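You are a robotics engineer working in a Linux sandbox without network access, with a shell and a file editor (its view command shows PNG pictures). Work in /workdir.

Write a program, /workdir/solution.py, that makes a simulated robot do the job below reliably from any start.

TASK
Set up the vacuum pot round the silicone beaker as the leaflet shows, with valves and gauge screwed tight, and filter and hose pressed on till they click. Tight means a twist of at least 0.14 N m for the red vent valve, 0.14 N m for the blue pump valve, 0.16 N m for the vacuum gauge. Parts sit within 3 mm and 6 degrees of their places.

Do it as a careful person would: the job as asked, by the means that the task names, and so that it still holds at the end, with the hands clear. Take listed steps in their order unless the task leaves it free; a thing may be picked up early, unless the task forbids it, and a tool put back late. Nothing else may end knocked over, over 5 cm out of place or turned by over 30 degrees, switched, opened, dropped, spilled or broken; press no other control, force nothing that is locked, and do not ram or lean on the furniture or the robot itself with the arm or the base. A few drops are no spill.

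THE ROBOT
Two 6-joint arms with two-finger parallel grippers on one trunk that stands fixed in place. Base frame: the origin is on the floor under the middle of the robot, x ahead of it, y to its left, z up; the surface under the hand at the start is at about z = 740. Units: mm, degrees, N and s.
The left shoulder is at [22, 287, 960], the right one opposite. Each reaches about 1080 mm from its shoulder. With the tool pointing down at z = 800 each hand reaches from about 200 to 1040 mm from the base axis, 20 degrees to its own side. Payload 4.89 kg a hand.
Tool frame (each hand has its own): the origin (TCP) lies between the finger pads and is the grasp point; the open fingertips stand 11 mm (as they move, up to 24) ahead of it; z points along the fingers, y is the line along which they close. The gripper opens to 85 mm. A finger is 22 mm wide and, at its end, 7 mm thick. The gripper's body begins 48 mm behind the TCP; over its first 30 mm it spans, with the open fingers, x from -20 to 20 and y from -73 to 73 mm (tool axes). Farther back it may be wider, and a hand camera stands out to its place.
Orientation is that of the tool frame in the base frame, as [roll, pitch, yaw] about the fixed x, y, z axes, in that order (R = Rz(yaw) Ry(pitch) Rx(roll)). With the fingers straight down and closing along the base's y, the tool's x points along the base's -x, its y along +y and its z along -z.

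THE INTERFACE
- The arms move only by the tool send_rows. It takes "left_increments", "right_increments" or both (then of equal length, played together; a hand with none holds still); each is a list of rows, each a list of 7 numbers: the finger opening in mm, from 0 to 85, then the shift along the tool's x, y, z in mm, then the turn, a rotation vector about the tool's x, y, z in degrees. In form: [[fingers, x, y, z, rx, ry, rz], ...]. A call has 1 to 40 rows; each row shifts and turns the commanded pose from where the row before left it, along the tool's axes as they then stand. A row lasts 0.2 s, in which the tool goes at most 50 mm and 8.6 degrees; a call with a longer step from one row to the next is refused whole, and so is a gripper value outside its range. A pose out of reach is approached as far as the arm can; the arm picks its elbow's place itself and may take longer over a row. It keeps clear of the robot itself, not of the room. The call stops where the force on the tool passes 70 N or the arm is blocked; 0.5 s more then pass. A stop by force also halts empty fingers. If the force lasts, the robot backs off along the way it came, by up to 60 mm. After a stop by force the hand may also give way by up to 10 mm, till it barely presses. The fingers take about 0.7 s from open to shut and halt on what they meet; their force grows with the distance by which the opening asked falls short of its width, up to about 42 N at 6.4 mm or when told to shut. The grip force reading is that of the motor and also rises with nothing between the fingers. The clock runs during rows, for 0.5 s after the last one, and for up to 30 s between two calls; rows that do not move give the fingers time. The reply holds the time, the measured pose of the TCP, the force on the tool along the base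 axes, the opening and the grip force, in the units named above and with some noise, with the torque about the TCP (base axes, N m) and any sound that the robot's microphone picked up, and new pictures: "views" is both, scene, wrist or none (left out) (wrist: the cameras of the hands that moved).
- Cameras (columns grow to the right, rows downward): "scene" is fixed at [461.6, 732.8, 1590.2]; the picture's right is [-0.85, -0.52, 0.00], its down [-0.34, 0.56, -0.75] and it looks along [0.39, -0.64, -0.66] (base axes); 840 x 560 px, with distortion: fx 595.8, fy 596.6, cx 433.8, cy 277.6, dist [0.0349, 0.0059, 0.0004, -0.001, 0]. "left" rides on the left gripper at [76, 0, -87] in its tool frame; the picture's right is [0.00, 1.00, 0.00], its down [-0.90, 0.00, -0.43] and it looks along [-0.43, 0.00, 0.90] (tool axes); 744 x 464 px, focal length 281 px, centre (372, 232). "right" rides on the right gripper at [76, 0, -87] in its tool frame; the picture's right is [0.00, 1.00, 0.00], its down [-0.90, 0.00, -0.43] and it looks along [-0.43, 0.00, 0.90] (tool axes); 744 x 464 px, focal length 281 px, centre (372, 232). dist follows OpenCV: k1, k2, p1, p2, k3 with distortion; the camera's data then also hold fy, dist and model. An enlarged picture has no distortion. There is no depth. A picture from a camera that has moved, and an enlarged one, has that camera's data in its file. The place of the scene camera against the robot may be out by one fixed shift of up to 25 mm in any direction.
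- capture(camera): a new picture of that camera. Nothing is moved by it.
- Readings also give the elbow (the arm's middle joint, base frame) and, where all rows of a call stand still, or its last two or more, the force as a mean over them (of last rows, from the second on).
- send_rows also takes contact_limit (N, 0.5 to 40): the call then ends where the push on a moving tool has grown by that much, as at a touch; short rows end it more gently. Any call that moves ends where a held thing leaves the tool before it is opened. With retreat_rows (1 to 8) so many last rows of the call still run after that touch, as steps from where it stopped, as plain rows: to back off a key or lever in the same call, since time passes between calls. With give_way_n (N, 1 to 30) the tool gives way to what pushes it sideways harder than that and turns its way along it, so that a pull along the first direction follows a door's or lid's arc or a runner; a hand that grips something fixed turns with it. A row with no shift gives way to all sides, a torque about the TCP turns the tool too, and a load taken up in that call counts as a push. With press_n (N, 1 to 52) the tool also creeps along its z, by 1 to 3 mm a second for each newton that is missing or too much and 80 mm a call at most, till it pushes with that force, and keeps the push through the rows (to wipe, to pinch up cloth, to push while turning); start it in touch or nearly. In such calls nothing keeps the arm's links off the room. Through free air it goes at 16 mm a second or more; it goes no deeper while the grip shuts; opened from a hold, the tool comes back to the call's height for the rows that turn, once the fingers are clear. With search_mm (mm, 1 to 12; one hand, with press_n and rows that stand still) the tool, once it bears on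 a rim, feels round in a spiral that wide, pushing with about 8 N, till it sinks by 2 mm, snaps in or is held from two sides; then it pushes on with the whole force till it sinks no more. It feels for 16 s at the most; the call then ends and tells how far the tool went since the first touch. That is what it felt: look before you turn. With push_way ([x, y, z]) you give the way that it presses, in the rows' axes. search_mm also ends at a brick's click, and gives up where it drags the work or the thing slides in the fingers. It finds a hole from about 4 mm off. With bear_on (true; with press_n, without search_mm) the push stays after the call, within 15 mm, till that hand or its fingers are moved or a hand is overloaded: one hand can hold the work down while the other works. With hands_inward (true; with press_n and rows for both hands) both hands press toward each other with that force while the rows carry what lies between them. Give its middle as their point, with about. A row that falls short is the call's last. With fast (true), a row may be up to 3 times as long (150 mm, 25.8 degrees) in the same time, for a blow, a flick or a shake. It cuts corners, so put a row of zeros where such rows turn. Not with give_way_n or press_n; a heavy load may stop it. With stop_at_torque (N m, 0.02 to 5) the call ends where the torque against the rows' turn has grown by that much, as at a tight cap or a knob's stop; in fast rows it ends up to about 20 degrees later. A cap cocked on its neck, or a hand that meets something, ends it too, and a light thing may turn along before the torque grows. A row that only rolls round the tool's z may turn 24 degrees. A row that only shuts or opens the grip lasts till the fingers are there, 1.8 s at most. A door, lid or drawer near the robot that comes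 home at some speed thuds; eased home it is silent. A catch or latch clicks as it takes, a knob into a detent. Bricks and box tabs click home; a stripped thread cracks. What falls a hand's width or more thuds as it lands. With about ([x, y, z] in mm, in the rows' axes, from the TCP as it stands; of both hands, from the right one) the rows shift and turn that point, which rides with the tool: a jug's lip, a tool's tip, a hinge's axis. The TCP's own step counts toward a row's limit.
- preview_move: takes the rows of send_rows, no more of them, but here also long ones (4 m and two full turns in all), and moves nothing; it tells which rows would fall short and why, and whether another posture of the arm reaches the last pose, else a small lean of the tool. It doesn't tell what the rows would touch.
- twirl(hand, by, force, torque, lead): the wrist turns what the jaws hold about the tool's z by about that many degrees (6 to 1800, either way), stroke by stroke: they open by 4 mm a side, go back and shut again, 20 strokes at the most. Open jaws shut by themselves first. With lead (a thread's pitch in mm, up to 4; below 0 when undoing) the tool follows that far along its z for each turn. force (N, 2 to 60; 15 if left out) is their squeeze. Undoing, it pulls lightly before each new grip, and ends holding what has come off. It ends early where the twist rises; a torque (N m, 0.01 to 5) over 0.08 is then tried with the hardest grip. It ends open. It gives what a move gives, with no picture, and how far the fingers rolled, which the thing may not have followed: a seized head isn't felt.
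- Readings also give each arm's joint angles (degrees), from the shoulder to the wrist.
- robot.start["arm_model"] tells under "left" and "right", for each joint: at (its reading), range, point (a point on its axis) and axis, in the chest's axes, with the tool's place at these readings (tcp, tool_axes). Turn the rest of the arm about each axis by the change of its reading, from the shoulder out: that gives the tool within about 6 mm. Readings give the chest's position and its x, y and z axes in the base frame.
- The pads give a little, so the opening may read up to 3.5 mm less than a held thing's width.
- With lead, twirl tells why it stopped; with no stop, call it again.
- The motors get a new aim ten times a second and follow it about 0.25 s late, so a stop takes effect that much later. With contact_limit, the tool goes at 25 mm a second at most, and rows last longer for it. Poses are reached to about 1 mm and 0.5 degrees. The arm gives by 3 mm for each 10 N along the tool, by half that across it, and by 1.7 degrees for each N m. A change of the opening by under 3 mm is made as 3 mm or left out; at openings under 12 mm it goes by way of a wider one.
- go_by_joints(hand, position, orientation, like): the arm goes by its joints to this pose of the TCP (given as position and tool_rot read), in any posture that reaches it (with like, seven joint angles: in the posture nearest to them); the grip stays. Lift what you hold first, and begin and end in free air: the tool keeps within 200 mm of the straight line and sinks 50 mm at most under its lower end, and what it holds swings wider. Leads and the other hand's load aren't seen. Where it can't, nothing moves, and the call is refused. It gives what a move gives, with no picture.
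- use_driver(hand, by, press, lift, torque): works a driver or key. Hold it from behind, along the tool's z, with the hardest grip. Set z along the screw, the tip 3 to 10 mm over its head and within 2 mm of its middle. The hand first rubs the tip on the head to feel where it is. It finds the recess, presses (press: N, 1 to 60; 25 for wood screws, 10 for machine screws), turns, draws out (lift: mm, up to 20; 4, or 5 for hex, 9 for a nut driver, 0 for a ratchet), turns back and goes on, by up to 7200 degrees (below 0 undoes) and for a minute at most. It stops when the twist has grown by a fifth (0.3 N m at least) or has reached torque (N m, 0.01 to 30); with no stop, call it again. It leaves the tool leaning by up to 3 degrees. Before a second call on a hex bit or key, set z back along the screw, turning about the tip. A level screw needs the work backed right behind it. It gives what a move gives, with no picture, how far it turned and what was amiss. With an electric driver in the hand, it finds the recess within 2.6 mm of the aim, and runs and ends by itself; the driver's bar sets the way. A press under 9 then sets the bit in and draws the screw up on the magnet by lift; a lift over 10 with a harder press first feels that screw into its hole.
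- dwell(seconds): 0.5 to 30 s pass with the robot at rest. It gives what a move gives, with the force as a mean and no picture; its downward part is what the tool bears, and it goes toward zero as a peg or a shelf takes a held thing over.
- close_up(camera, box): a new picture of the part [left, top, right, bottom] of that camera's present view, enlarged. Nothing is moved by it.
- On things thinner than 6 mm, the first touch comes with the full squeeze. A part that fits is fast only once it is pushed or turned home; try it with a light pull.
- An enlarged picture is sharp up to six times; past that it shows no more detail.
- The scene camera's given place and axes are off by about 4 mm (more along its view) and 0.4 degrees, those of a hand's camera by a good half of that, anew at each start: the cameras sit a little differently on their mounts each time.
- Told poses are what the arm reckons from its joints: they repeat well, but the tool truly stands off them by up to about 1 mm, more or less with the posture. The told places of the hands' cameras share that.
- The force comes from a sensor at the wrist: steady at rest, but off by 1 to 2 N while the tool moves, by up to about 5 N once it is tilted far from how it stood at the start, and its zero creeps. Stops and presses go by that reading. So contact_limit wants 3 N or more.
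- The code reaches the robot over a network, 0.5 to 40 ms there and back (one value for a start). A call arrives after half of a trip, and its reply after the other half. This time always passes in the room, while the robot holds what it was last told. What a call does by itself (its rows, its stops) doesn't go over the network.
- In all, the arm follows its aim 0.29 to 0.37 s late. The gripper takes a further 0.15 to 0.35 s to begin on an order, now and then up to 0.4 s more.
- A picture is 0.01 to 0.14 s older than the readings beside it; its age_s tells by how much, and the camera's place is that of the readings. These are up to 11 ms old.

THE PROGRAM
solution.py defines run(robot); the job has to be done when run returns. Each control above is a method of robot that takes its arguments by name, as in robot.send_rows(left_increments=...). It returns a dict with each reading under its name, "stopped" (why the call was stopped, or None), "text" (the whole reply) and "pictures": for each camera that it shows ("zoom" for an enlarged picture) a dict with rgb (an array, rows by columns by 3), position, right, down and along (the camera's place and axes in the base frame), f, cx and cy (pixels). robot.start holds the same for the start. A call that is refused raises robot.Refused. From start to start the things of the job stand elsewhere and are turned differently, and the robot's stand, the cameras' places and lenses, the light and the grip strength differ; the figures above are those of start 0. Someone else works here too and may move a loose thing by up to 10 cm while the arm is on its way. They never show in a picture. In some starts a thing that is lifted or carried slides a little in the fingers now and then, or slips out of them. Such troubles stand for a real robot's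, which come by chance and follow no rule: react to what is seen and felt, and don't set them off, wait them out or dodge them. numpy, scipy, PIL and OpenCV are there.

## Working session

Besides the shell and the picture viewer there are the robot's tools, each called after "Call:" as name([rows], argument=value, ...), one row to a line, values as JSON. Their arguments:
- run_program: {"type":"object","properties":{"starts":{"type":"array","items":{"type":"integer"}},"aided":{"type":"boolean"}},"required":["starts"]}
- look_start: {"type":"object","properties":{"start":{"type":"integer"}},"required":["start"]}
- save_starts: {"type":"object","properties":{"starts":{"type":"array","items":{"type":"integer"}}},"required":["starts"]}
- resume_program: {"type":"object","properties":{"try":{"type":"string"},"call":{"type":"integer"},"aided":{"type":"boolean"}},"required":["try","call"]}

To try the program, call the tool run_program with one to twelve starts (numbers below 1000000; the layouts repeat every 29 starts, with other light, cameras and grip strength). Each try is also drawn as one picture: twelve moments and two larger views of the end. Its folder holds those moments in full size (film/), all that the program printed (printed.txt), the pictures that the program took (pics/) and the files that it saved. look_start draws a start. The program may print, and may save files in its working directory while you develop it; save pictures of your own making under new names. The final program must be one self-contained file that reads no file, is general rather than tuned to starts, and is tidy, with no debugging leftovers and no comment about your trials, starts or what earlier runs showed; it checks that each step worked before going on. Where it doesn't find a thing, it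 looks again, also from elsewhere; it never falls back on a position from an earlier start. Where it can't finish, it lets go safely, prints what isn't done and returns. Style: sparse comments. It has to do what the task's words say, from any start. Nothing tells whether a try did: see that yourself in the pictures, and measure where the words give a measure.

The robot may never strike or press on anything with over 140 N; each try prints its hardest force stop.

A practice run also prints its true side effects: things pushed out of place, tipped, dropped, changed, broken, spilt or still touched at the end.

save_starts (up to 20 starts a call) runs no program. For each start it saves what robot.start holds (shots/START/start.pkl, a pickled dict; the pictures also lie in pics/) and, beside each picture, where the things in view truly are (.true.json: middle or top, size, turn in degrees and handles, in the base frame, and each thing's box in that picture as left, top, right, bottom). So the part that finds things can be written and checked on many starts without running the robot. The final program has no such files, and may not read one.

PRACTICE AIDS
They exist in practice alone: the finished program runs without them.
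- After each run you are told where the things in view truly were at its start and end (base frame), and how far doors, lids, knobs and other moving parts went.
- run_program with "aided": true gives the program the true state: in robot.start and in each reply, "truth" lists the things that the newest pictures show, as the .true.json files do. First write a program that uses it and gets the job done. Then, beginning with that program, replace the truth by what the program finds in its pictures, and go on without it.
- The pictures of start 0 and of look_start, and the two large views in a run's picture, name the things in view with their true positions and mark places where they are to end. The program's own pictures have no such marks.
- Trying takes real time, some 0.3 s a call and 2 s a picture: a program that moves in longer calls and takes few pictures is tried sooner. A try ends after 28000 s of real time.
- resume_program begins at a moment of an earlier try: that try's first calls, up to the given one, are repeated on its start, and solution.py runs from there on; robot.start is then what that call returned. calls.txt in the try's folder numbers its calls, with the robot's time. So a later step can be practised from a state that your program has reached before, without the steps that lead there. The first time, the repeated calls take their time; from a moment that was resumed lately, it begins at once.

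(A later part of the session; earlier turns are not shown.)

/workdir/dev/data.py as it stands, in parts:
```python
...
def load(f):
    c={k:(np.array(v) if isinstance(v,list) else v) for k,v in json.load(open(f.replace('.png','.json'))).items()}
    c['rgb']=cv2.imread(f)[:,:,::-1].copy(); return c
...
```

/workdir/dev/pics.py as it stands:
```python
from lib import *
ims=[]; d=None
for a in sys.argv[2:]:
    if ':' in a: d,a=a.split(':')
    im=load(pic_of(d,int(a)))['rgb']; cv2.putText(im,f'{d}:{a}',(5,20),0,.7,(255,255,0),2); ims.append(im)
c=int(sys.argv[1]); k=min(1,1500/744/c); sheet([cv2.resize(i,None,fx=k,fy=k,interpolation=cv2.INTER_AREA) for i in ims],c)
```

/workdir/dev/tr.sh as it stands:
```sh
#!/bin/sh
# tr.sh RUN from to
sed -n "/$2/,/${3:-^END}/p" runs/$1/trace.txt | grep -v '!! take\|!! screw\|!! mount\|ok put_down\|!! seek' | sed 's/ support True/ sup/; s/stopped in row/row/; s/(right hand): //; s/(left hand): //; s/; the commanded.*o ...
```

View /workdir/runs/045_start177/film.png

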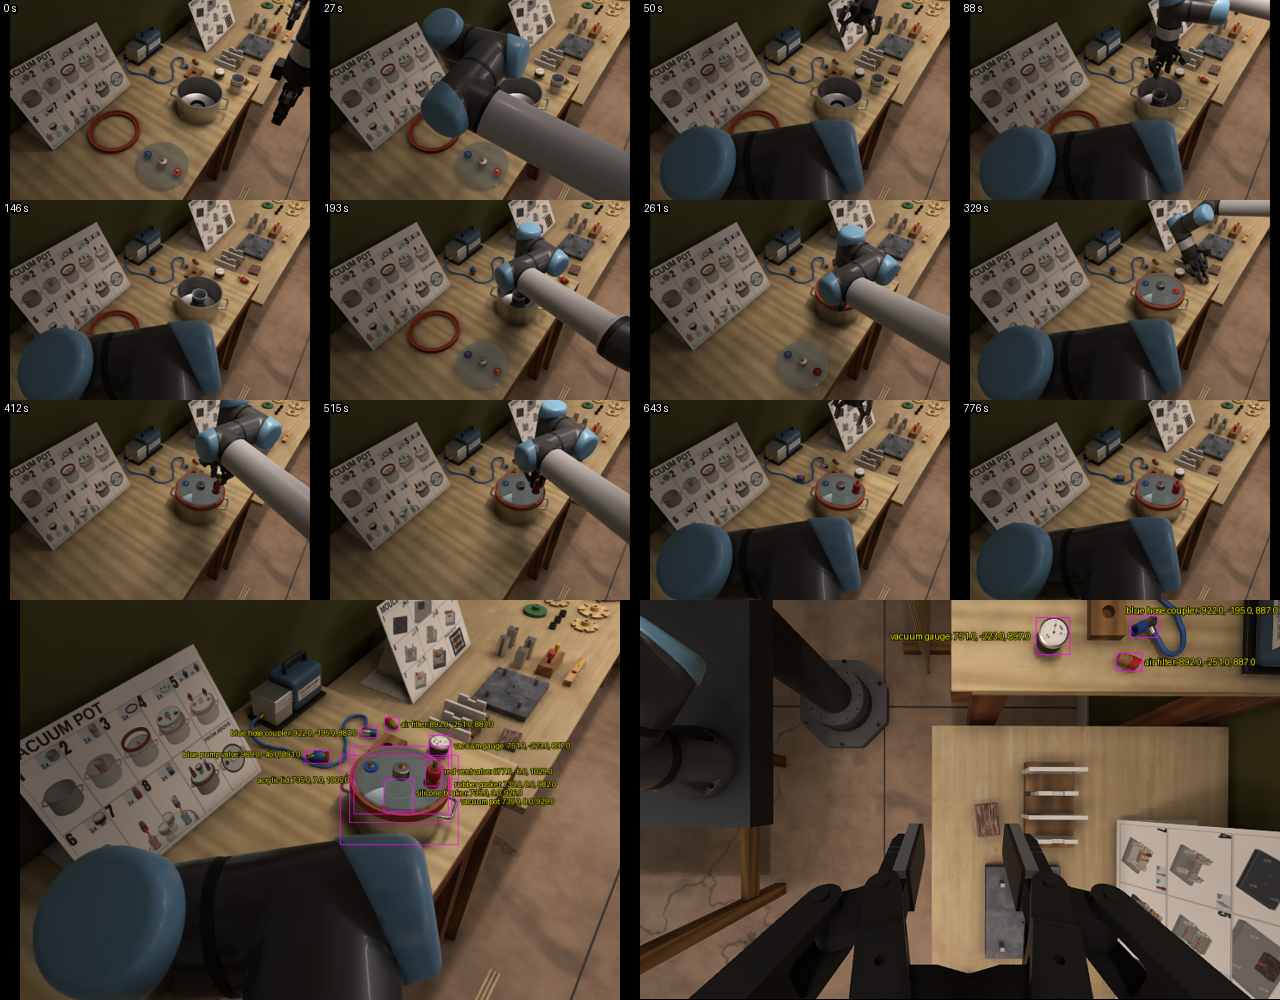

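```bash
cd /workdir; rm -f v/a.png; python dev/pics.py 2 045_start177:344 328 367 386; grep -E "^(345|346|368|387) " runs/045_start177/rows.txt
```

```text
345 r 17 g42 [ 1.   0.3 51.1 -1.2  0.   0.9] | [962.6 -51.5 909. ] [179.6 -44.9  39.5] F [-1.5 -1.3  4.1] T [0.02, 0.0, 0.0] w 42.6 0.0
346 r 4 g42 [  0.    0.  -39.1   0.    0.    0. ] | [940.  -69.2 935. ] [179.5 -44.9  39.5] F [-1.1 -0.7  1.4] T [-0.01, -0.03, -0.01] w 42.6 0.0
368 r 17 g42 [ 0.8  0.5 49.8  2.2  0.2  3.9] | [963.3 -51.1 910.3] [ 179.8   30.1 -141.9] F [-0.8 -1.3  2.9] T [0.04, -0.11, -0.02] w 42.2 0.1
387 r 17 g42 [ 1.7  0.3 51.4 -1.4  0.1  1. ] | [961.5 -51.3 908.8] [179.9 -45.   38.9] F [-1.3  0.7  4.1] T [-0.02, -0.11, -0.14] w 42.6 0.4Traceback (most recent call last):
  File "/workdir/dev/pics.py", line 5, in <module>
    im=load(pic_of(d,int(a)))['rgb']; cv2.putText(im,f'{d}:{a}',(5,20),0,.7,(255,255,0),2); ims.append(im)
            ~~~~~~^^^^^^^^^^
  File "/workdir/dev/lib.py", line 57, in pic_of
    return sorted(glob.glob(run_dir(d)+'/pics/*_zoom.png'),key=lambda f:int(f.split('/')[-1].split('_')[0]))[cs.index(call)-len(cs)]
                                                                                                             ~~~~~~~~^^^^^^
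ValueError: 328 is not in list
```

View /workdir/v/a.png

```text
The path /workdir/v/a.png does not exist. Please provide a valid path.
```

```bash
cd /workdir; rm -f v/a.png; python -c "
import pickle
print([v['call'] for v in pickle.load(open('runs/045_start177/views.pkl','rb'))][-70:])"; python dev/pics.py 2 045_start177:344 367 386 425
```

```text
[356, 357, 358, 359, 360, 363, 364, 365, 366, 367, 372, 373, 374, 375, 376, 377, 378, 379, 380, 381, 382, 383, 386, 391, 392, 393, 394, 395, 396, 397, 398, 399, 400, 401, 402, 405, 410, 411, 412, 413, 414, 415, 416, 417, 418, 419, 420, 421, 422, 425, 430, 431, 432, 433, 434, 435, 436, 437, 438, 439, 440, 441, 442, 445, 446, 447, 448, 449, 450, 451]
```

View /workdir/v/a.png

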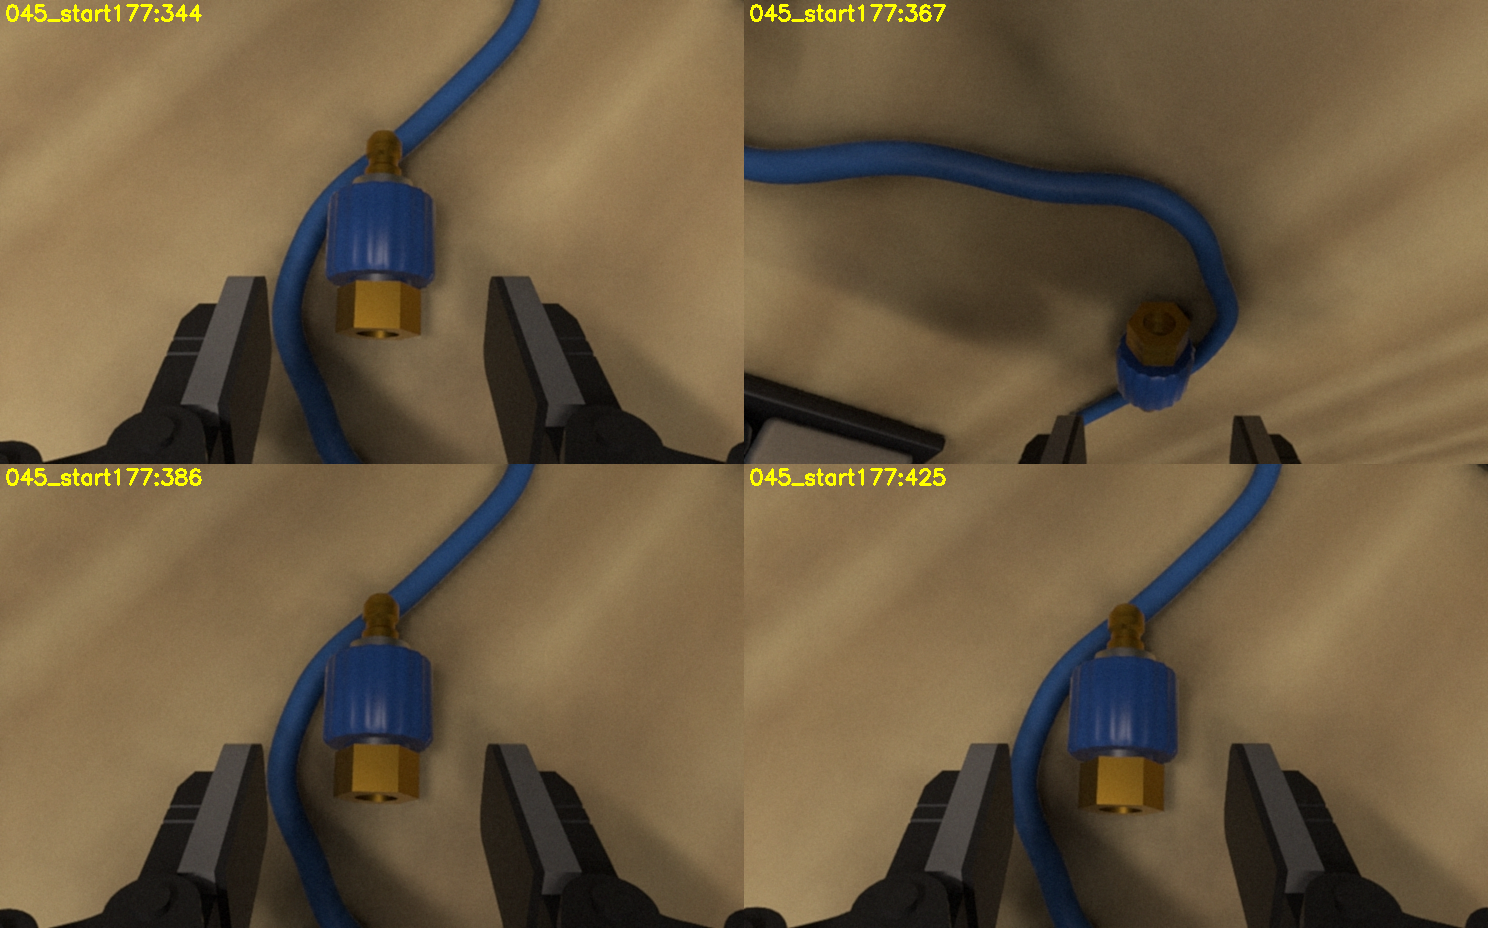

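```bash
cd /workdir; dev/tr.sh 045_start178 "DONE blue" "zzzz" | head -70; echo; dev/tr.sh 045_start179 "DONE blue" "zzzz" | head -40
```

```text
[309 659] DONE blue valve cpu 99
[309 659] PLAN gauge right 1.3 w 46.6 62 pick lean 15 tw -120 hi place lean 15 tw -120 hi yaw 0
[314 670] locate 0.51 0.50 by [1.6 0.1 0.1] gauge [923.2 -97.4 875.9] yaw 0 TRUE [922, -97] 878.0 y26 t0
[318 678] took 0.59 shown 0.70 [ 0.2 0.1 -3.2] 1.7 w 46.0 gauge [923.4 -97.8 875.9] yaw 0 TRUE [923, -98] 908.0 y26 t0 F [ 0.4 1.3 -0.5]
[319 684] DROP gauge 18 36 [ 732.8 -78.4 1051.8]
[323 689] !! put_on dropped
[332 697] places 0.67[730. -82. 885.] 0.67[730. -82. 885.] 0.67[730. -82. 885.] 0.67[730. -82. 885.]
[344 734] tumbled 170 0.48 gauge [730.1 -81. 867.7] yaw -2 TRUE [729, -75] 859.0 y25 t54
[353 746] places 0.67[730. -81. 884.] 0.67[730. -82. 885.] 0.67[730. -82. 885.] 0.67[730. -81. 883.]
[365 784] tumbled 450 0.48 gauge [728.9 -80.1 866.7] yaw -38 tilt 5.5 TRUE [729, -75] 859.0 y25 t54
[373 792] ok seek None
[376 796] ok review None
[376 796] PLAN gauge left 1.6 w 46.6 62 pick lean 15 tw -122 hi place lean 15 tw -120 hi yaw 0
[384 810] !! locate the gauge has moved
[384 810] !! put_on the gauge has moved
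[384 810] PLAN gauge right 1.8 w 46.6 62 pick lean 30 tw -90 hi place lean 30 tw -90 hi yaw 0
[392 825] locate 0.40 0.40 0.46 0.25 by [-0.1 -8.3 -0. ] gauge [731.2 -80.9 876.2] yaw 0 TRUE [729, -75] 859.0 y25 t54
[396 834] took 0.45 shown 0.46 [ 0.3 -0. 0.7] 0.1 w 46.8 gauge [729.9 -78.6 876.2] yaw 0 TRUE [730, -75] 889.0 y24 t54 F [ 0.8 1.4 -1.8]
[399 841] held 0.49 [-7.2 0.1 5.7] 1.6 SLID gauge [ 742.9 55.6 1079. ] yaw -82 tilt 1.8 TRUE [742, 62] 1070.0 y24 t55
[399 841] sup 0.70 0.00 by [-0.9 -1.8 1.9] seat [ 741.6 58. 1019. ] lid [741.6 58. 984. ] yaw -95 TRUE [742, 58] 984.0 y-95 t0
[403 846] held 0.50 [-0.1 0. -0.2] 0.0 gauge [ 741.8 58.5 1035.9] yaw -0 tilt 0.3 TRUE [741, 65] 1027.0 y25 t53
[403 846] sup 0.48 0.00 by [0.2 0.3 0.5] seat [ 741.8 58.4 1019.5] lid [741.8 58.4 984.5] yaw -95 TRUE [742, 58] 984.0 y-95 t0
 [ 3.3 -0.9 -6. ] [ 0.1 -2.2 -6.9] [ 0.1 0.6 -4.2] [-0.1 -3.2 -8.6]
[414 867] STROKE gauge left 31 lean 0 tw 120 hi
[422 886] sup 0.68 0.41 by [-0.4 2.1 -2.4] seat [ 741.4 60.5 1017.1] lid [741.4 60.5 982.1] yaw -95 TRUE [742, 58] 984.0 y-95 t0
[422 886] inspect 0.68 0.41 0.38 0.38 off [-0.4 -3.3 4.2] gauge [ 741. 57.2 1021.3] yaw -0 TRUE [741, 62] 1001.0 y25 t50
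[440 934] > left ['heard: thud'] F [ 0.1 -0.6 -0.5] w 62.0
[444 942] drift [ 1.8 -1.1 -2.9] [-0.3 0.1 -0.3]
[453 953] places 0.51[ 661. -104. 885.] 0.51[ 661. -105. 886.] 0.49[656. -99. 895.] 0.49[664. -94. 888.]
[467 997] tumbled 170 0.35 gauge [ 659.5 -102.3 866.4] yaw 7 TRUE [971, 75] 861.0 y-162 t56
[478 1014] places 0.52[1053. 25. 896.] 0.52[1053. 25. 896.] 0.51[1051. 25. 892.] 0.51[1043. 30. 895.]
[492 1057] tumbled 450 0.31 gauge [1054.6 22.4 884.4] yaw 168 tilt 51.2 TRUE [971, 75] 861.0 y-162 t56
[553 1111] ok seek None
[553 1111] PLAN gauge left 0.7 w 46.6 62 pick lean 0 tw -45 hi place lean 0 tw -45 hi yaw 0
[558 1121] locate 0.35 0.35 0.28 by [ 0.3 1. -0. ] gauge [ 649.1 -105. 876.2] yaw 0 TRUE [971, 75] 861.0 y-162 t56
[563 1132] !! put_on the grip on the gauge has the wrong width
[573 1142] ok review None
[573 1142] PLAN gauge left 0.8 w 46.6 62 pick lean 0 tw 120 hi place lean 0 tw 120 hi yaw 0
[580 1156] locate 0.41 0.41 0.42 by [-0.4 0.2 0. ] gauge [ 650. -103.1 876.2] yaw 0 TRUE [971, 75] 861.0 y-162 t56
[585 1166] !! put_on the grip on the gauge has the wrong width
[595 1176] ok review None
[595 1176] PLAN gauge left 0.8 w 46.6 62 pick lean 0 tw -75 hi place lean 0 tw -75 hi yaw 0
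[599 1191] drift [-3.7 -0.1 -0.7] [ 0.1 0.1 -0.3]
[601 1191] !! locate the gauge is gone from its place
[601 1191] !! put_on the gauge is gone from its place
[612 1209] places 0.52[645. -97. 889.] 0.52[646. -97. 890.] 0.51[644. -97. 892.] 0.51[648. -97. 889.]
[624 1247] tumbled 170 0.38 gauge [ 650.5 -100.2 870.2] yaw 27 tilt 26.8 TRUE [971, 75] 861.0 y-162 t56
[633 1260] places 0.52[645. -97. 888.] 0.51[646. -96. 889.] 0.50[1045. -35. 882.] 0.47[659. -98. 894.]
[645 1298] tumbled 450 0.38 gauge [649.8 -99.5 871.3] yaw 20 tilt 28.3 TRUE [971, 75] 861.0 y-162 t56
[694 1337] ok seek None
[694 1337] PLAN gauge left 0.8 w 46.6 62 pick lean 0 tw -75 hi place lean 0 tw -75 hi yaw 0
[696 1347] drift [ 2.3 -1.3 2.7] [-0.2 0.2 0.3]
[698 1347] !! locate the gauge is gone from its place
[698 1347] !! put_on the gauge is gone from its place
[709 1365] places 0.52[645. -97. 889.] 0.50[648. -97. 889.] 0.50[647. -98. 889.] 0.50[647. -95. 900.]
[721 1404] tumbled 170 0.37 gauge [645.5 -97.5 871.4] yaw 29 tilt 27.0 TRUE [971, 75] 861.0 y-162 t56
[730 1418] places 0.51[1045. -55. 883.] 0.48[649. -95. 887.] 0.48[656. -98. 895.] 0.47[650. -92. 886.]
[746 1469] tumbled 450 0.39 gauge [1045.1 -55.7 866. ] yaw -84 TRUE [971, 75] 861.0 y-162 t56
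[798 1511] ok seek None
[798 1511] PLAN gauge left 0.8 w 46.6 62 pick lean 0 tw -75 hi place lean 0 tw -75 hi yaw 0
[803 1523] !! locate the gauge is gone from its place
[803 1523] !! put_on the gauge is gone from its place
[814 1539] places 0.52[645. -97. 888.] 0.50[645. -97. 894.] 0.50[643. -95. 893.] 0.50[647. -98. 890.]
[826 1578] tumbled 170 0.37 gauge [644. -96.8 870.1] yaw 21 tilt 28.4 TRUE [971, 75] 861.0 y-162 t56
[835 1591] places 0.51[1044. -55. 884.] 0.49[650. -93. 890.] 0.48[650. -93. 889.] 0.47[658. -98. 894.]
[851 1639] tumbled 450 0.39 gauge [1045. -55.7 864.8] yaw -119 TRUE [971, 75] 861.0 y-162 t56
[900 1676] ok seek None
[900 1676] PLAN gauge left 0.8 w 46.6 62 pick lean 0 tw -75 hi place lean 0 tw -75 hi yaw 0
[905 1688] !! locate the gauge is gone from its place
[905 1688] !! put_on the gauge is gone from its place

[369 753] DONE blue valve cpu 120
[369 753] PLAN gauge right 1.6 w 46.6 62 pick lean 15 tw -135 hi place lean 15 tw -120 hi yaw 15
[372 761] locate 0.66 0.64 by [-1. 0.1 0.6] gauge [940.5 -84. 878. ] yaw 0 TRUE [941, -84] 878.0 y35 t0
[376 769] took 0.65 shown 0.70 [ 0.8 0.1 -1.4] 1.2 w 46.1 gauge [940.4 -84.4 878. ] yaw 0 TRUE [941, -84] 907.0 y35 t0 F [ 0. -0.7 -1.8]
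[377 775] DROP gauge 17 35 [ 840.2 -43.7 1046.2]
[378 776] > right ['heard: thud'] F [ 0.3 -0.6 -1.1] w 61.1
[381 780] !! put_on dropped
[392 794] places 0.81[744. -81. 874.] 0.81[744. -81. 874.] 0.74[744. -83. 862.] 0.74[744. -83. 862.]
[406 838] tumbled 170 0.68 gauge [744. -80.5 857.1] yaw 180 TRUE [744, -81] 878.0 y-169 t180
[406 838] ok seek None
[409 845] ok review None
[409 845] PLAN gauge right 1.4 w 46.6 62 pick lean 15 tw -60 hi place lean 15 tw -60 hi yaw 180
[412 849] locate 0.70 0.70 by [ 0.2 -0.1 0.4] gauge [744.2 -80.5 856.8] yaw 180 TRUE [744, -81] 878.0 y-169 t180
[416 858] took 0.65 shown 0.69 [-1.8 0.1 -2.3] 7.3 w 46.7 gauge [744.5 -80.3 856.8] yaw 180 TRUE [745, -80] 908.0 y-169 t180 F [ 1. -0.3 -2. ]
[419 865] held 0.69 [-2.4 0.2 1. ] 2.0 SLID gauge [ 655.7 30.1 1087.3] yaw 115 tilt 2.0 TRUE [655, 31] 1110.0 y-169 t180
[419 865] sup 0.82 0.39 by [-0.2 -0.2 -1.6] seat [ 654.1 30.7 1017.5] lid [654.1 30.7 982.5] yaw -88 TRUE [654, 31] 984.0 y-88 t0
[423 871] held 0.68 [ 0.2 -0.1 -0.8] 0.4 gauge [ 654.1 30.9 1034.3] yaw 180 TRUE [654, 31] 1056.0 y-169 t178
[423 871] sup 0.58 0.00 by [-0. 0.1 0.4] seat [ 654.1 30.8 1017.9] lid [654.1 30.8 982.9] yaw -88 TRUE [654, 31] 984.0 y-88 t0
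 [ 2.7 1.2 -5.3] [ 0.3 -0.2 -13.6]
[430 886] STROKE gauge right 31 lean 0 tw 128 hi
[436 899] sup 0.83 0.49 by [-0.1 0.1 0.6] seat [ 653.9 30.8 1018.5] lid [653.9 30.8 983.5] yaw -88 TRUE [654, 31] 984.0 y-88 t0
[436 899] inspect 0.83 0.49 0.34 0.34 off [ 0.5 -0.6 3.9] gauge [ 654.4 30.2 1022.4] yaw 180 TRUE [654, 31] 1027.0 y-169 t180
[455 936] places 0.74[ 682. 48. 1027.] 0.74[ 682. 48. 1027.] 0.74[ 682. 48. 1027.] 0.74[ 682. 48. 1027.]
[473 988] tumbled 170 0.78 gauge [ 682.4 47.6 1040.8] yaw -148 tilt 132.8 TRUE [683, 48] 993.0 y139 t134
[473 988] ok seek None
[473 988] !! bring no way to take the gauge
[473 988] !! put_on no way to take the gauge
[476 994] ok review None
[476 994] !! bring no way to take the gauge
[476 994] !! put_on no way to take the gauge
[479 998] ok review None
[479 998] !! bring no way to take the gauge
[479 998] !! put_on no way to take the gauge
[482 1001] ok review None
[482 1001] !! bring no way to take the gauge
[482 1001] !! put_on no way to take the gauge
[485 1004] ok review None
[485 1004] !! bring no way to take the gauge
[485 1004] !! put_on no way to take the gauge
[487 1009] END cpu 210
```

View /workdir/runs/045_start178/film.png

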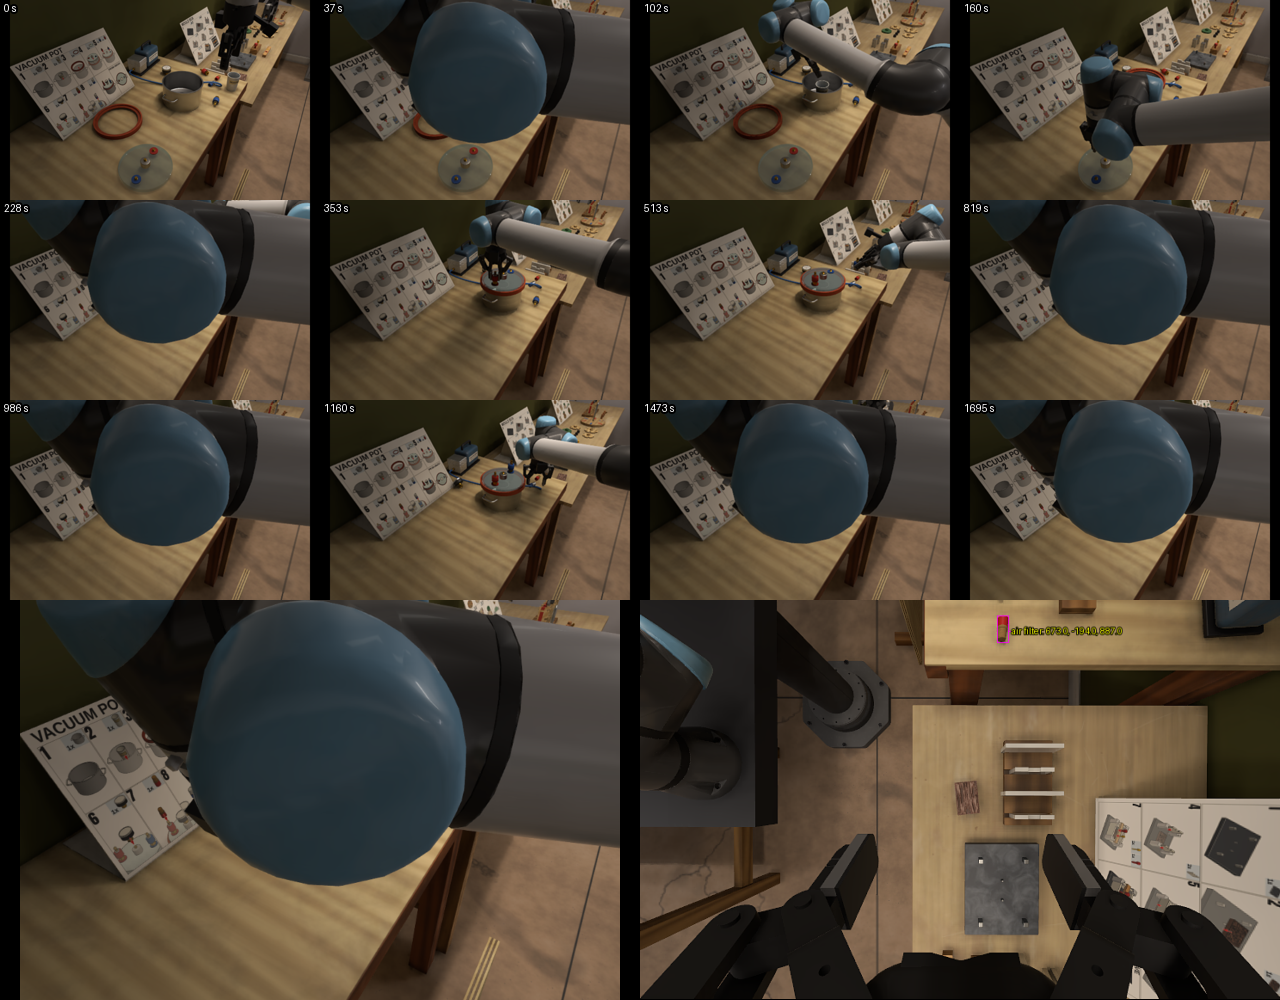

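```bash
cd /workdir; for f in runs/0[2-4]*/trace.txt; do d=$(dirname $f); grep -B1000 "left the tool" $f >/dev/null || continue; awk -v d=$(basename $d) '/ took /{name=$0; sub(/.*w [0-9.]+ /,"",name); sub(/ \[.*/,"",name); t=$2} /> (left|right).*left the tool/{print d, name, $1, $2, "took at", t, $9,$10}' $f; done; ls -d runs/0[2-4]*/ | wc -l
```

```text
027_start87 tilt 0.0 TRUE [110 148] took at 108] (left hand):
027_start87 red valve [162 248] took at 246] (right hand):
029_start92 coupler [483 1069] took at 1059] row 32
029_start92 coupler [527 1176] took at 1166] (right hand):
029_start92 coupler [539 1198] took at 1196] (right hand):
029_start92 coupler [550 1219] took at 1196] (right hand):
030_start101  [58 72] took at  (left hand):
030_start92 tilt 90.4 TRUE [330 739] took at 735] (right hand):
030_start92 coupler [567 1400] took at 1396] (left hand):
030_start94  [64 76] took at  (right hand):
031_start87 red valve [159 255] took at 216] (right hand):
032_start87 tilt 0.0 TRUE [112 161] took at 112] (right hand):
036_start100 tilt 0.0 TRUE [300 598] took at 595] (right hand):
040_start116 lid [117 165] took at 160] (left hand):
040_start119 tilt 0.0 TRUE [73 81] took at 75] (right hand):
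040_start124 tilt 90.1 TRUE [130 210] took at 202] (left hand):
040_start126 blue valve [235 458] took at 419] (right hand):
042_start157 tilt 0.0 TRUE [54 70] took at 67] (left hand):
044_start174  [61 71] took at  (left hand):
045_start177 tilt 0.0 TRUE [75 88] took at 80] (right hand):
045_start179 tilt 90.1 TRUE [235 465] took at 460] (right hand):
045_start179 blue valve [271 543] took at 536] (right hand):
045_start179 blue valve [286 570] took at 564] (right hand):
124
```

```bash
cd /workdir; rm -f v/a.png; python -c "
import pickle
for r in ('045_start178','045_start179'):
  print([v['call'] for v in pickle.load(open('runs/'+r+'/views.pkl','rb')) if 320<v['call']<480])"; grep -n "gauge" runs/045_start181/trace.txt | cut -c1-170 | tail -32
```

```text
[326, 329, 332, 335, 336, 339, 340, 343, 344, 347, 350, 353, 356, 357, 360, 361, 364, 365, 368, 369, 370, 371, 372, 373, 376, 381, 382, 383, 384, 389, 390, 391, 392, 395, 399, 403, 419, 422, 445, 450, 453, 458, 459, 462, 463, 466, 467, 470, 475, 478]
[322, 325, 372, 375, 384, 387, 392, 397, 398, 401, 402, 405, 406, 409, 412, 415, 419, 423, 433, 436, 447, 452, 455, 460, 461, 466, 467, 472, 473, 476, 479]
109:[368 717] PLAN gauge  left 1.2 w 46.6 62 pick lean 0 tw 90 hi place lean 0 tw 60 hi yaw -30
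110:[374 742]   locate 0.57 0.57 by [-0.3  0.4  0.4] gauge [ 734.6 -101.7  857.2] yaw -0 tilt 0.0 TRUE [735.0, -103.0] 878.0 y12.0 t180
111:[378 750]   took 0.43 shown 0.43 [ 0.2 -0.  -0.3] 0.4 w 46.0 gauge [ 734.7 -101.8  857.2] yaw -0 tilt 0.0 TRUE [735.0, -103.0] 907.0 y12.0 t180 F [-0.4  0.3 -1.1]
112:[383 774]   held 0.59 [-4.4 -0.2 -3.4] 18.3 SLID gauge [ 648.7   28.  1092.6] yaw -119 tilt 18.2 TRUE [649.0, 29.0] 1110.0 y-17.0 t180
114:[387 780]   held 0.57 [-1.1  0.   0.2] 1.0  gauge [ 650.8   29.7 1034.7] yaw -30 tilt 0.1 TRUE [654.0, 35.0] 1044.0 y-19.0 t162
118:[394 795] STROKE gauge left 31 lean 0 tw 64 hi
120:[400 813]   !! inspect the gauge doesn't sit right
121:[400 813]   !! screw the gauge doesn't sit right
123:[429 880]   tumbled 170 0.78 gauge [ 658.5   83.  1036.2] yaw 3 tilt 179.0 TRUE [659.0, 82.0] 999.0 y-18.0 t180
125:[429 880] PLAN gauge SHUNT [681.3 194.  916.8] left 29.2 w 46.6 53.6 pick lean 45 tw 164 lo place lean 46 tw 164 lo yaw 180
126:[432 893]   locate 0.72 0.73 by [ 0.7 -1.2  3.3] gauge [ 659.2   81.8 1039.5] yaw 7 tilt 179.0 TRUE [659.0, 82.0] 999.0 y-18.0 t180
129:[436 907]   took 0.69 shown 0.68 [ 0.1  0.  -0.1] 0.0 w 46.8 gauge [ 658.8   81.6 1039.4] yaw -26 tilt 178.4 TRUE [659.0, 82.0] 1089.0 y-18.0 t180 F [-0.4  1.1 -1. ]
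130:[439 914]   held 0.76 [0.  0.1 0.7] 0.5  gauge [683.1 193.4 946.7] yaw -1 tilt 177.9 TRUE [683.0, 194.0] 906.0 y-18.0 t179
133:[446 926]   !! put_on the gauge now lies where it is easier to take
134:[446 926] PLAN gauge SHUNT [710.5 256.9 900.5] left 23.5 w 46.6 53.6 pick lean 45 tw 14 hi place lean 44 tw 173 lo yaw 93
135:[449 942]   locate 0.78 0.78 by [ 0.8 -0.4 -1.2] gauge [682.4 194.  915.6] yaw 60 tilt 178.7 TRUE [682.0, 195.0] 878.0 y-18.0 t179
137:[453 956]   took 0.71 shown 0.71 [ 0.  -0.  -0.1] 0.0 w 46.4 gauge [682.  192.9 916.2] yaw 36 tilt 178.8 TRUE [682.0, 193.0] 968.0 y-18.0 t180 F [ 0.  -0.4 -2. ]
138:[456 962]   held 0.83 [-2.  -0.2  0.8] 0.1 SLID gauge [732.  258.  931.3] yaw 3 tilt 90.5 TRUE [729.0, 258.0] 899.0 y-84.0 t91
141:[463 975]   !! put_on the gauge now lies where it is easier to take
142:[463 975] PLAN gauge SHUNT [710. 256. 877.] left 8.7 w 46.6 53.6 pick lean 31 tw -14 lo place lean 60 tw 58 hi yaw -128
143:[466 1012]   locate 0.61 0.61 by [-1.7  3.4  0.6] gauge [728.3 261.4 901.1] yaw 3 tilt 88.2 TRUE [728.0, 262.0] 873.0 y-87.0 t90
145:[470 1024]   took 0.63 shown 0.63 [ 0.  -0.  -0.1] 0.1 w 46.8 gauge [728.9 261.5 901.5] yaw 3 tilt 88.7 TRUE [728.0, 262.0] 963.0 y-87.0 t90 F [-0.2 -0.6 -1.8]
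146:[474 1036]   held 0.70 [ 1.1 -0.7  0.9] 0.1 SLID gauge [710.6 254.4 907.2] yaw -130 tilt 0.2 TRUE [710.0, 255.0] 905.0 y59.0 t1
149:[481 1048]   !! put_on the gauge now lies where it is easier to take
150:[481 1048] PLAN gauge  left 0.7 w 46.6 62 pick lean 0 tw -128 hi place lean 0 tw -135 hi yaw -135
151:[484 1060]   locate 0.57 0.57 by [-0.8 -0.5  0.2] gauge [709.2 255.5 877.1] yaw -128 tilt 0.0 TRUE [710.0, 257.0] 878.0 y60.0 t0
152:[488 1068]   took 0.64 shown 0.70 [ 0.   0.1 -1.9] 1.1 w 46.4 gauge [709.9 254.9 877.1] yaw -128 tilt 0.0 TRUE [710.0, 257.0] 908.0 y60.0 t0 F [-0.1  0.2 -1.9]
153:[491 1077]   held 0.71 [-0.6 -0.1  0.5] 0.3  gauge [ 651.2   31.5 1089.7] yaw -135 tilt 0.2 TRUE [652.0, 33.0] 1090.0 y54.0 t0
155:[495 1082]   held 0.73 [-0.1  0.2  0.2] 0.1  gauge [ 649.    26.7 1035.2] yaw -135 tilt 0.2 TRUE [650.0, 28.0] 1036.0 y53.0 t0
159:[502 1095] STROKE gauge right 31 lean 0 tw -176 hi
161:[510 1119]   inspect 0.85 0.65 0.76 0.76 off [ 0.  -0.   5.9] gauge [ 649.6   29.6 1024.3] yaw -135 tilt 0.0 TRUE [649.0, 29.0] 1023.0 y53.0 t0
168:[552 1233] DONE gauge cpu 292
```

```bash
cd /workdir; rm -f v/a.png; python dev/pics.py 3 045_start178:336 340 344 395 403 422 045_start179:398 402 406 415 423 436 372 375 461
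```

```text
(no output)
```

View /workdir/v/a.png

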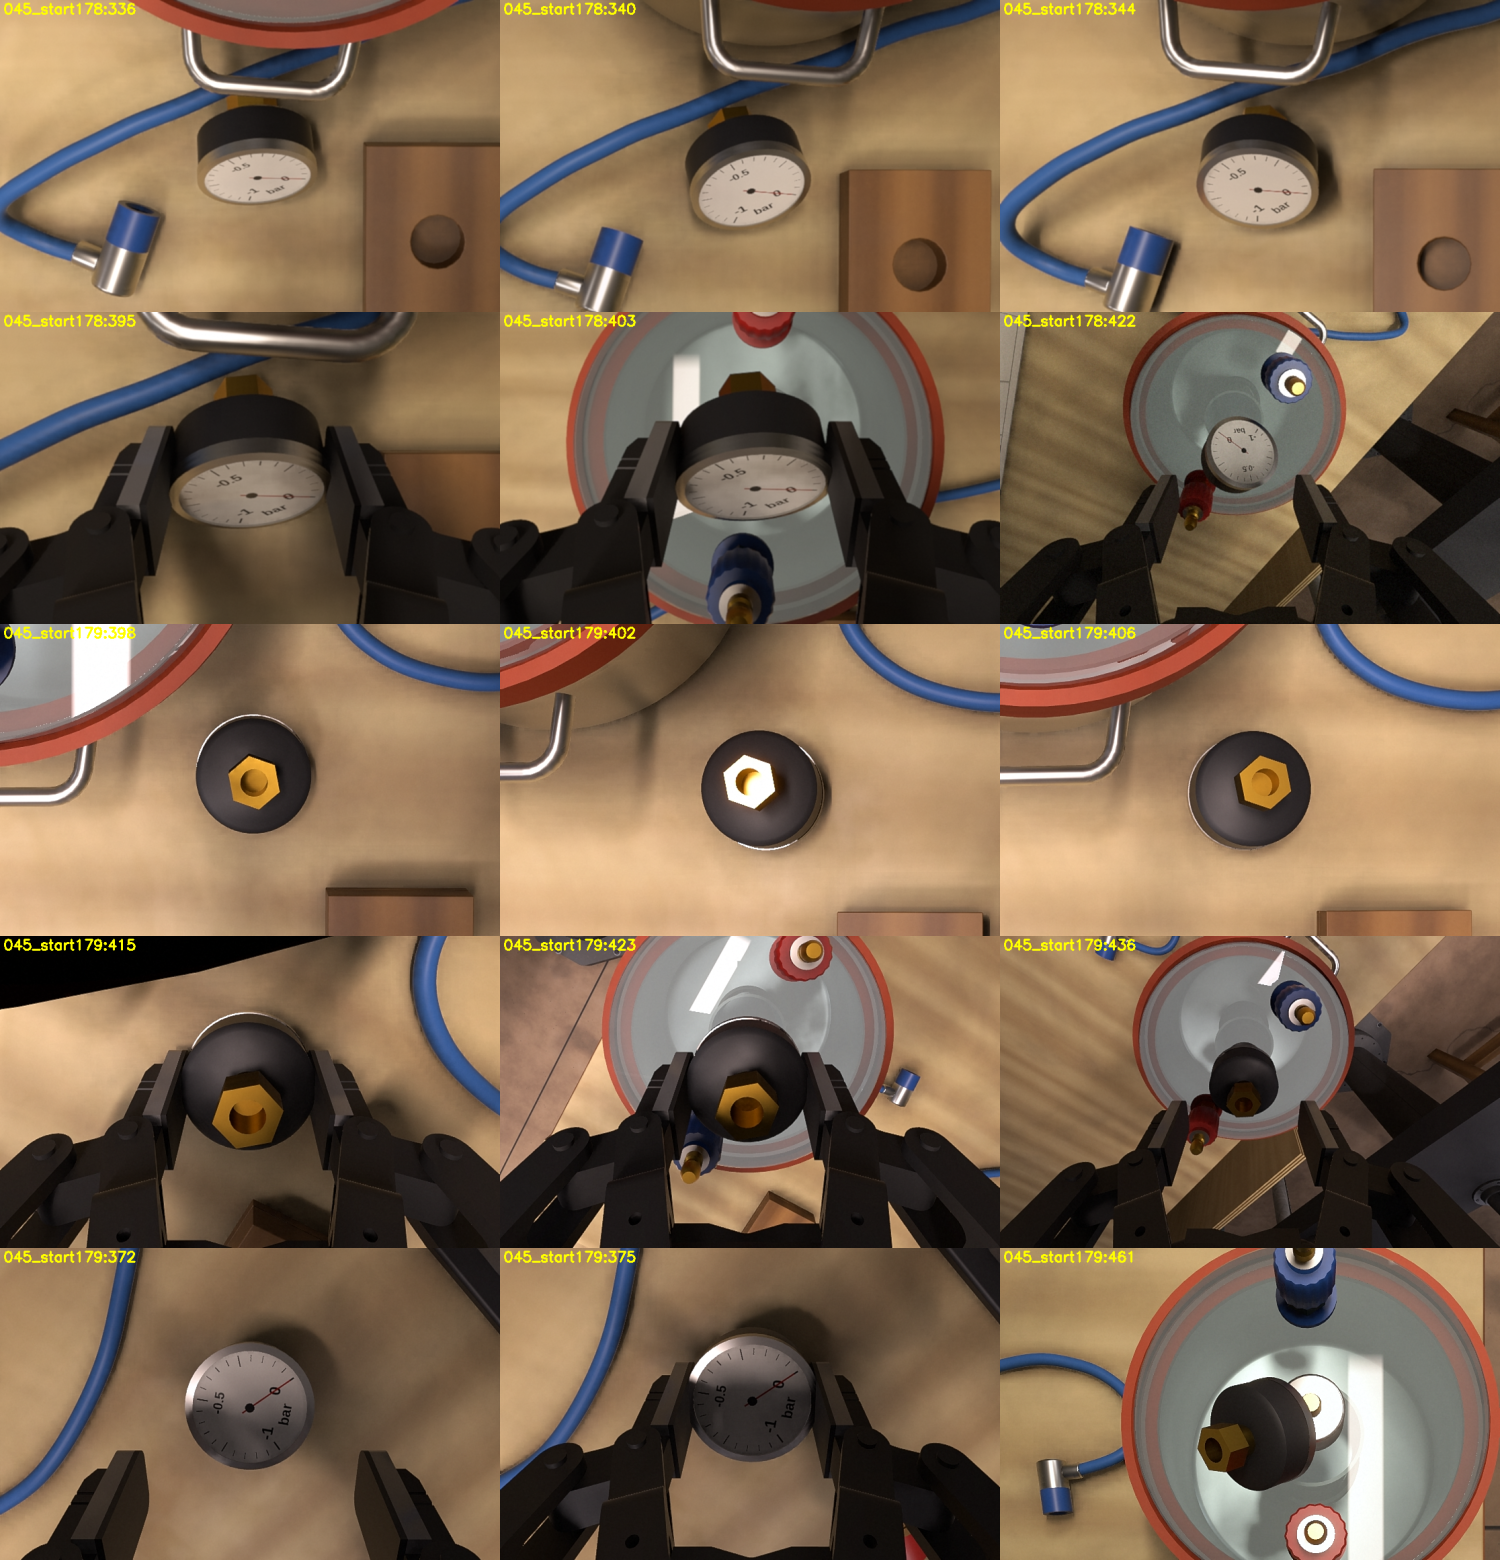

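```bash
cd /workdir; dev/tr.sh 045_start181 "DONE gauge" "zzzz" | head -24; echo; dev/tr.sh 045_start182 "DONE filter" "zzzz" | head -50; python -c "
import pickle
for r,a,b in (('045_start181',560,720),('045_start182',740,930)):
  print([v['call'] for v in pickle.load(open('runs/'+r+'/views.pkl','rb')) if a<v['call']<b])"
```

```text
[552 1233] DONE gauge cpu 292
[552 1233] PLAN filter SHUNT [729. 165.8 886.6] left 7.8 w 36.0 52.0 pick lean 0 tw -52 hi place lean 0 tw -142 hi yaw -47
[557 1252] locate 0.81 0.81 by [ 1.8 -3.7 0.2] filter [835. 27.6 886.4] yaw -142 tilt 90.7 TRUE [833, 29] 878.0 y-142 t90
[561 1260] took 0.80 shown 0.80 [ 0. 0. -0.] 0.0 w 36.0 filter [835.3 27.9 886.4] yaw -143 tilt 90.7 TRUE [833, 30] 908.0 y-145 t91 F [-0.6 0. -0.3]
[562 1266] DROP filter 8 42 [ 815.5 56.2 1036.1]
[563 1267] > left ['heard: thud'] F [-0.6 0.6 -0.4] w 50.0
[566 1271] !! put_down dropped
[566 1271] !! put_on dropped
[698 1357] ok seek None
[701 1361] ok review None
[701 1361] PLAN filter right 2.0 w 18.7 32 pick lean 45 tw -124 lo place lean 45 tw 180 hi yaw 0
[707 1373] !! locate the filter is gone from its place
[707 1373] !! put_on the filter is gone from its place
[842 1458] ok seek None
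[842 1458] PLAN filter SHUNT [599.7 180.3 886.5] left 6.8 w 36.0 52.0 pick lean 45 tw 115 hi place lean 45 tw 115 hi yaw 28
[849 1472] !! locate the filter is gone from its place
[849 1472] !! put_on the filter is gone from its place
[973 1539] ok seek None
[973 1539] PLAN filter right 1.9 w 18.7 32 pick lean 30 tw 159 lo place lean 60 tw -120 hi yaw 60
[979 1545] !! locate the filter is gone from its place
[979 1545] !! put_on the filter is gone from its place
[1090 1598] ok seek None
[1090 1598] PLAN filter right 1.9 w 18.7 32 pick lean 30 tw 159 lo place lean 60 tw -120 hi yaw 60
[1096 1606] !! locate the filter is gone from its place

[819 1550] DONE filter cpu 234
[819 1550] PLAN coupler SHUNT [ 793.8 -166.1 886.7] right 9.6 w 18.7 32 pick lean 0 tw -63 hi place lean 0 tw 27 hi yaw 117
[822 1567] locate 0.68 0.68 by [0.3 0.3 0.2] coupler [ 775.8 -151.1 886.1] yaw 118 tilt 91.1 TRUE [780, -148] 878.0 y-136 t90
[826 1575] took 0.67 shown 0.68 [ 0. -0. -0.] 0.0 w 18.9 coupler [ 775.7 -151.3 886. ] yaw 118 tilt 91.0 TRUE [780, -147] 908.0 y-150 t90 F [ 0.7 -0.2 -2.4]
[827 1577] DROP coupler 6 26 [ 830.9 -247.2 918.9]
[831 1582] !! put_down dropped
[831 1582] !! put_on dropped
[835 1586] ok seek None
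[838 1589] ok review None
[838 1589] PLAN coupler right 2.5 w 18.7 32 pick lean 30 tw 134 lo place lean 59 tw -89 hi yaw -1
[841 1594] locate 0.60 0.60 by [ 4.9 -5.1 0.1] coupler [ 830.2 -243.4 885.7] yaw 134 tilt 88.7 TRUE [827, -233] 880.0 y-69 t82
[845 1602] took 0.58 shown 0.59 [-0.1 -0.1 -0. ] 0.1 w 18.9 coupler [ 832.2 -244.4 885.8] yaw 133 tilt 89.0 TRUE [828, -233] 910.0 y-71 t82 F [ 0.2 0.4 -4.1]
[848 1612] held 0.50 [ 0.5 -0.1 0.4] 0.1 coupler [ 810.1 -35.6 1110.5] yaw -2 tilt 0.1 TRUE [815, -41] 1121.0 y-91 t6
[848 1612] sup 0.73 0.61 by [-0.8 0.1 -0.1] seat [ 809.2 -36.4 1041.3] blue valve [ 809.2 -36.4 1001.6] yaw -1 TRUE [809, -37] 1002.0 y42 t0
[852 1618] held 0.49 [0.5 0.1 0.3] 0.0 coupler [ 809.2 -36.2 1064.2] yaw -1 tilt 0.1 TRUE [814, -42] 1075.0 y-91 t6
[852 1618] sup 0.57 0.50 by [ 0.2 -0. 0.6] seat [ 809.4 -36.4 1041.9] blue valve [ 809.4 -36.4 1002.2] yaw -1 TRUE [809, -37] 1002.0 y42 t0
 [-6.7 -1.5 8.6] [-0. -0.2 0.9]
[860 1635] pushed False [0.4 0.9 0.2] F [-1.2 4.1 23.4]
[863 1640] STROKE coupler right 1 lean 12 tw -128 hi
[866 1645] sup 0.61 0.25 by [ 0.8 -0.6 -1.1] seat [ 810.2 -37. 1040.8] blue valve [ 810.2 -37. 1001.1] yaw -0 TRUE [809, -37] 1002.0 y42 t0
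[873 1658] sup 0.64 0.47 by [-0.3 -0.4 0.2] seat [ 809.9 -37.4 1041. ] blue valve [ 809.9 -37.4 1001.3] yaw -1 TRUE [809, -37] 1002.0 y42 t0
[873 1658] inspect 0.64 0.47 0.33 0.33 off [ 1. -1.3 1.6] coupler [ 810.9 -38.7 1042.6] yaw -3 TRUE [821, -12] 1049.0 y17 t90
[873 1658] !! press the coupler hasn't clicked
[873 1658] STROKE coupler right 1 lean 12 tw -128 hi
[876 1663] sup 0.65 0.36 by [ 0.3 0. -0.5] seat [ 810.2 -37.4 1040.4] blue valve [ 810.2 -37.4 1000.7] yaw -0 TRUE [809, -37] 1002.0 y42 t0
[883 1676] sup 0.64 0.49 by [-0.3 -0.2 0.4] seat [ 809.9 -37.6 1040.8] blue valve [ 809.9 -37.6 1001.1] yaw -1 TRUE [809, -37] 1002.0 y42 t0
[883 1676] inspect 0.64 0.49 0.33 0.34 off [ 1.3 -1.5 1. ] coupler [ 811.2 -39.1 1041.8] yaw -5 TRUE [822, -12] 1048.0 y17 t89
[883 1676] !! press the coupler hasn't clicked
[883 1676] STROKE coupler right 1 lean 25 tw -96 hi
[886 1681] sup 0.63 0.34 by [-0.5 0.6 0.1] seat [ 809.4 -37. 1040.9] blue valve [ 809.4 -37. 1001.2] yaw -1 TRUE [809, -37] 1002.0 y42 t0
[893 1694] sup 0.61 0.47 by [ 0.1 -0.1 0.5] seat [ 809.6 -37.1 1041.4] blue valve [ 809.6 -37.1 1001.7] yaw -1 TRUE [809, -37] 1002.0 y42 t0
[893 1694] inspect 0.61 0.47 0.31 0.32 off [ 2. -0.5 0.2] coupler [ 811.5 -37.5 1041.6] yaw 3 TRUE [825, -12] 1049.0 y21 t91
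[893 1694] !! press the coupler hasn't clicked
[893 1694] STROKE coupler left 1 lean 25 tw 104 hi
[898 1704] sup 0.66 0.22 by [-0.2 0.1 -0.3] seat [ 809.4 -36.9 1041.1] blue valve [ 809.4 -36.9 1001.4] yaw -1 TRUE [809, -37] 1002.0 y42 t0
[905 1717] sup 0.67 0.49 by [-0.1 -0.5 -0.1] seat [ 809.3 -37.5 1041. ] blue valve [ 809.3 -37.5 1001.3] yaw -1 TRUE [809, -37] 1002.0 y42 t0
[905 1717] inspect 0.67 0.49 0.34 0.35 off [ 2.5 0.7 -0. ] coupler [ 811.8 -36.8 1040.9] yaw 17 TRUE [828, -7] 1048.0 y27 t94
[905 1717] !! press the coupler hasn't clicked
[905 1717] STROKE coupler right 1 lean 12 tw -128 hi
[910 1727] sup 0.61 0.26 by [ 0.8 -0.2 -0.6] seat [ 810.1 -37.7 1040.3] blue valve [ 810.1 -37.7 1000.6] yaw -0 TRUE [809, -37] 1002.0 y42 t0
[917 1740] sup 0.63 0.54 by [-0.7 -0.1 0.4] seat [ 809.4 -37.7 1040.7] blue valve [ 809.4 -37.7 1001. ] yaw -1 TRUE [809, -37] 1002.0 y42 t0
[917 1740] inspect 0.63 0.54 0.35 0.35 off [ 1.9 1.1 -0. ] coupler [ 811.3 -36.6 1040.7] yaw 19 TRUE [838, -3] 1048.0 y39 t99
[917 1740] !! press the coupler hasn't clicked
[917 1740] STROKE coupler right 1 lean 25 tw -96 hi
[920 1745] sup 0.66 0.25 by [-0.1 0.2 0.1] seat [ 809.4 -37.5 1040.8] blue valve [ 809.4 -37.5 1001.1] yaw -1 TRUE [809, -37] 1002.0 y42 t0
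[927 1758] sup 0.64 0.62 by [0. 0.2 0.4] seat [ 809.4 -37.3 1041.3] blue valve [ 809.4 -37.3 1001.6] yaw -1 TRUE [809, -37] 1002.0 y42 t0
[927 1758] inspect 0.64 0.62 0.30 0.30 off [ 1.9 0.7 -0. ] coupler [ 811.2 -36.6 1041.2] yaw 15 TRUE [838, -3] 1048.0 y39 t99
[927 1758] !! press the coupler hasn't clicked
[929 1763] END cpu 265
[569, 570, 571, 572, 573, 574, 575, 576, 577, 578, 579, 580, 581, 582, 583, 584, 585, 590, 591, 592, 593, 594, 595, 596, 597, 598, 599, 600, 601, 602, 603, 604, 605, 610, 611, 612, 613, 614, 615, 616, 617, 618, 619, 620, 621, 626, 627, 628, 629, 630, 631, 632, 633, 634, 635, 636, 637, 638, 639, 640, 641, 642, 647, 648, 649, 650, 651, 652, 653, 654, 655, 656, 657, 658, 659, 660, 665, 666, 667, 668, 669, 670, 671, 672, 673, 674, 675, 676, 677, 678, 683, 684, 689, 690, 691, 692, 693, 698, 701, 706, 707, 712, 713, 714, 715, 716, 717, 718, 719]
[777, 780, 789, 790, 793, 796, 799, 804, 808, 822, 825, 834, 835, 838, 841, 844, 848, 852, 866, 870, 873, 876, 880, 883, 886, 890, 893, 898, 902, 905, 910, 914, 917, 920, 924, 927]
```

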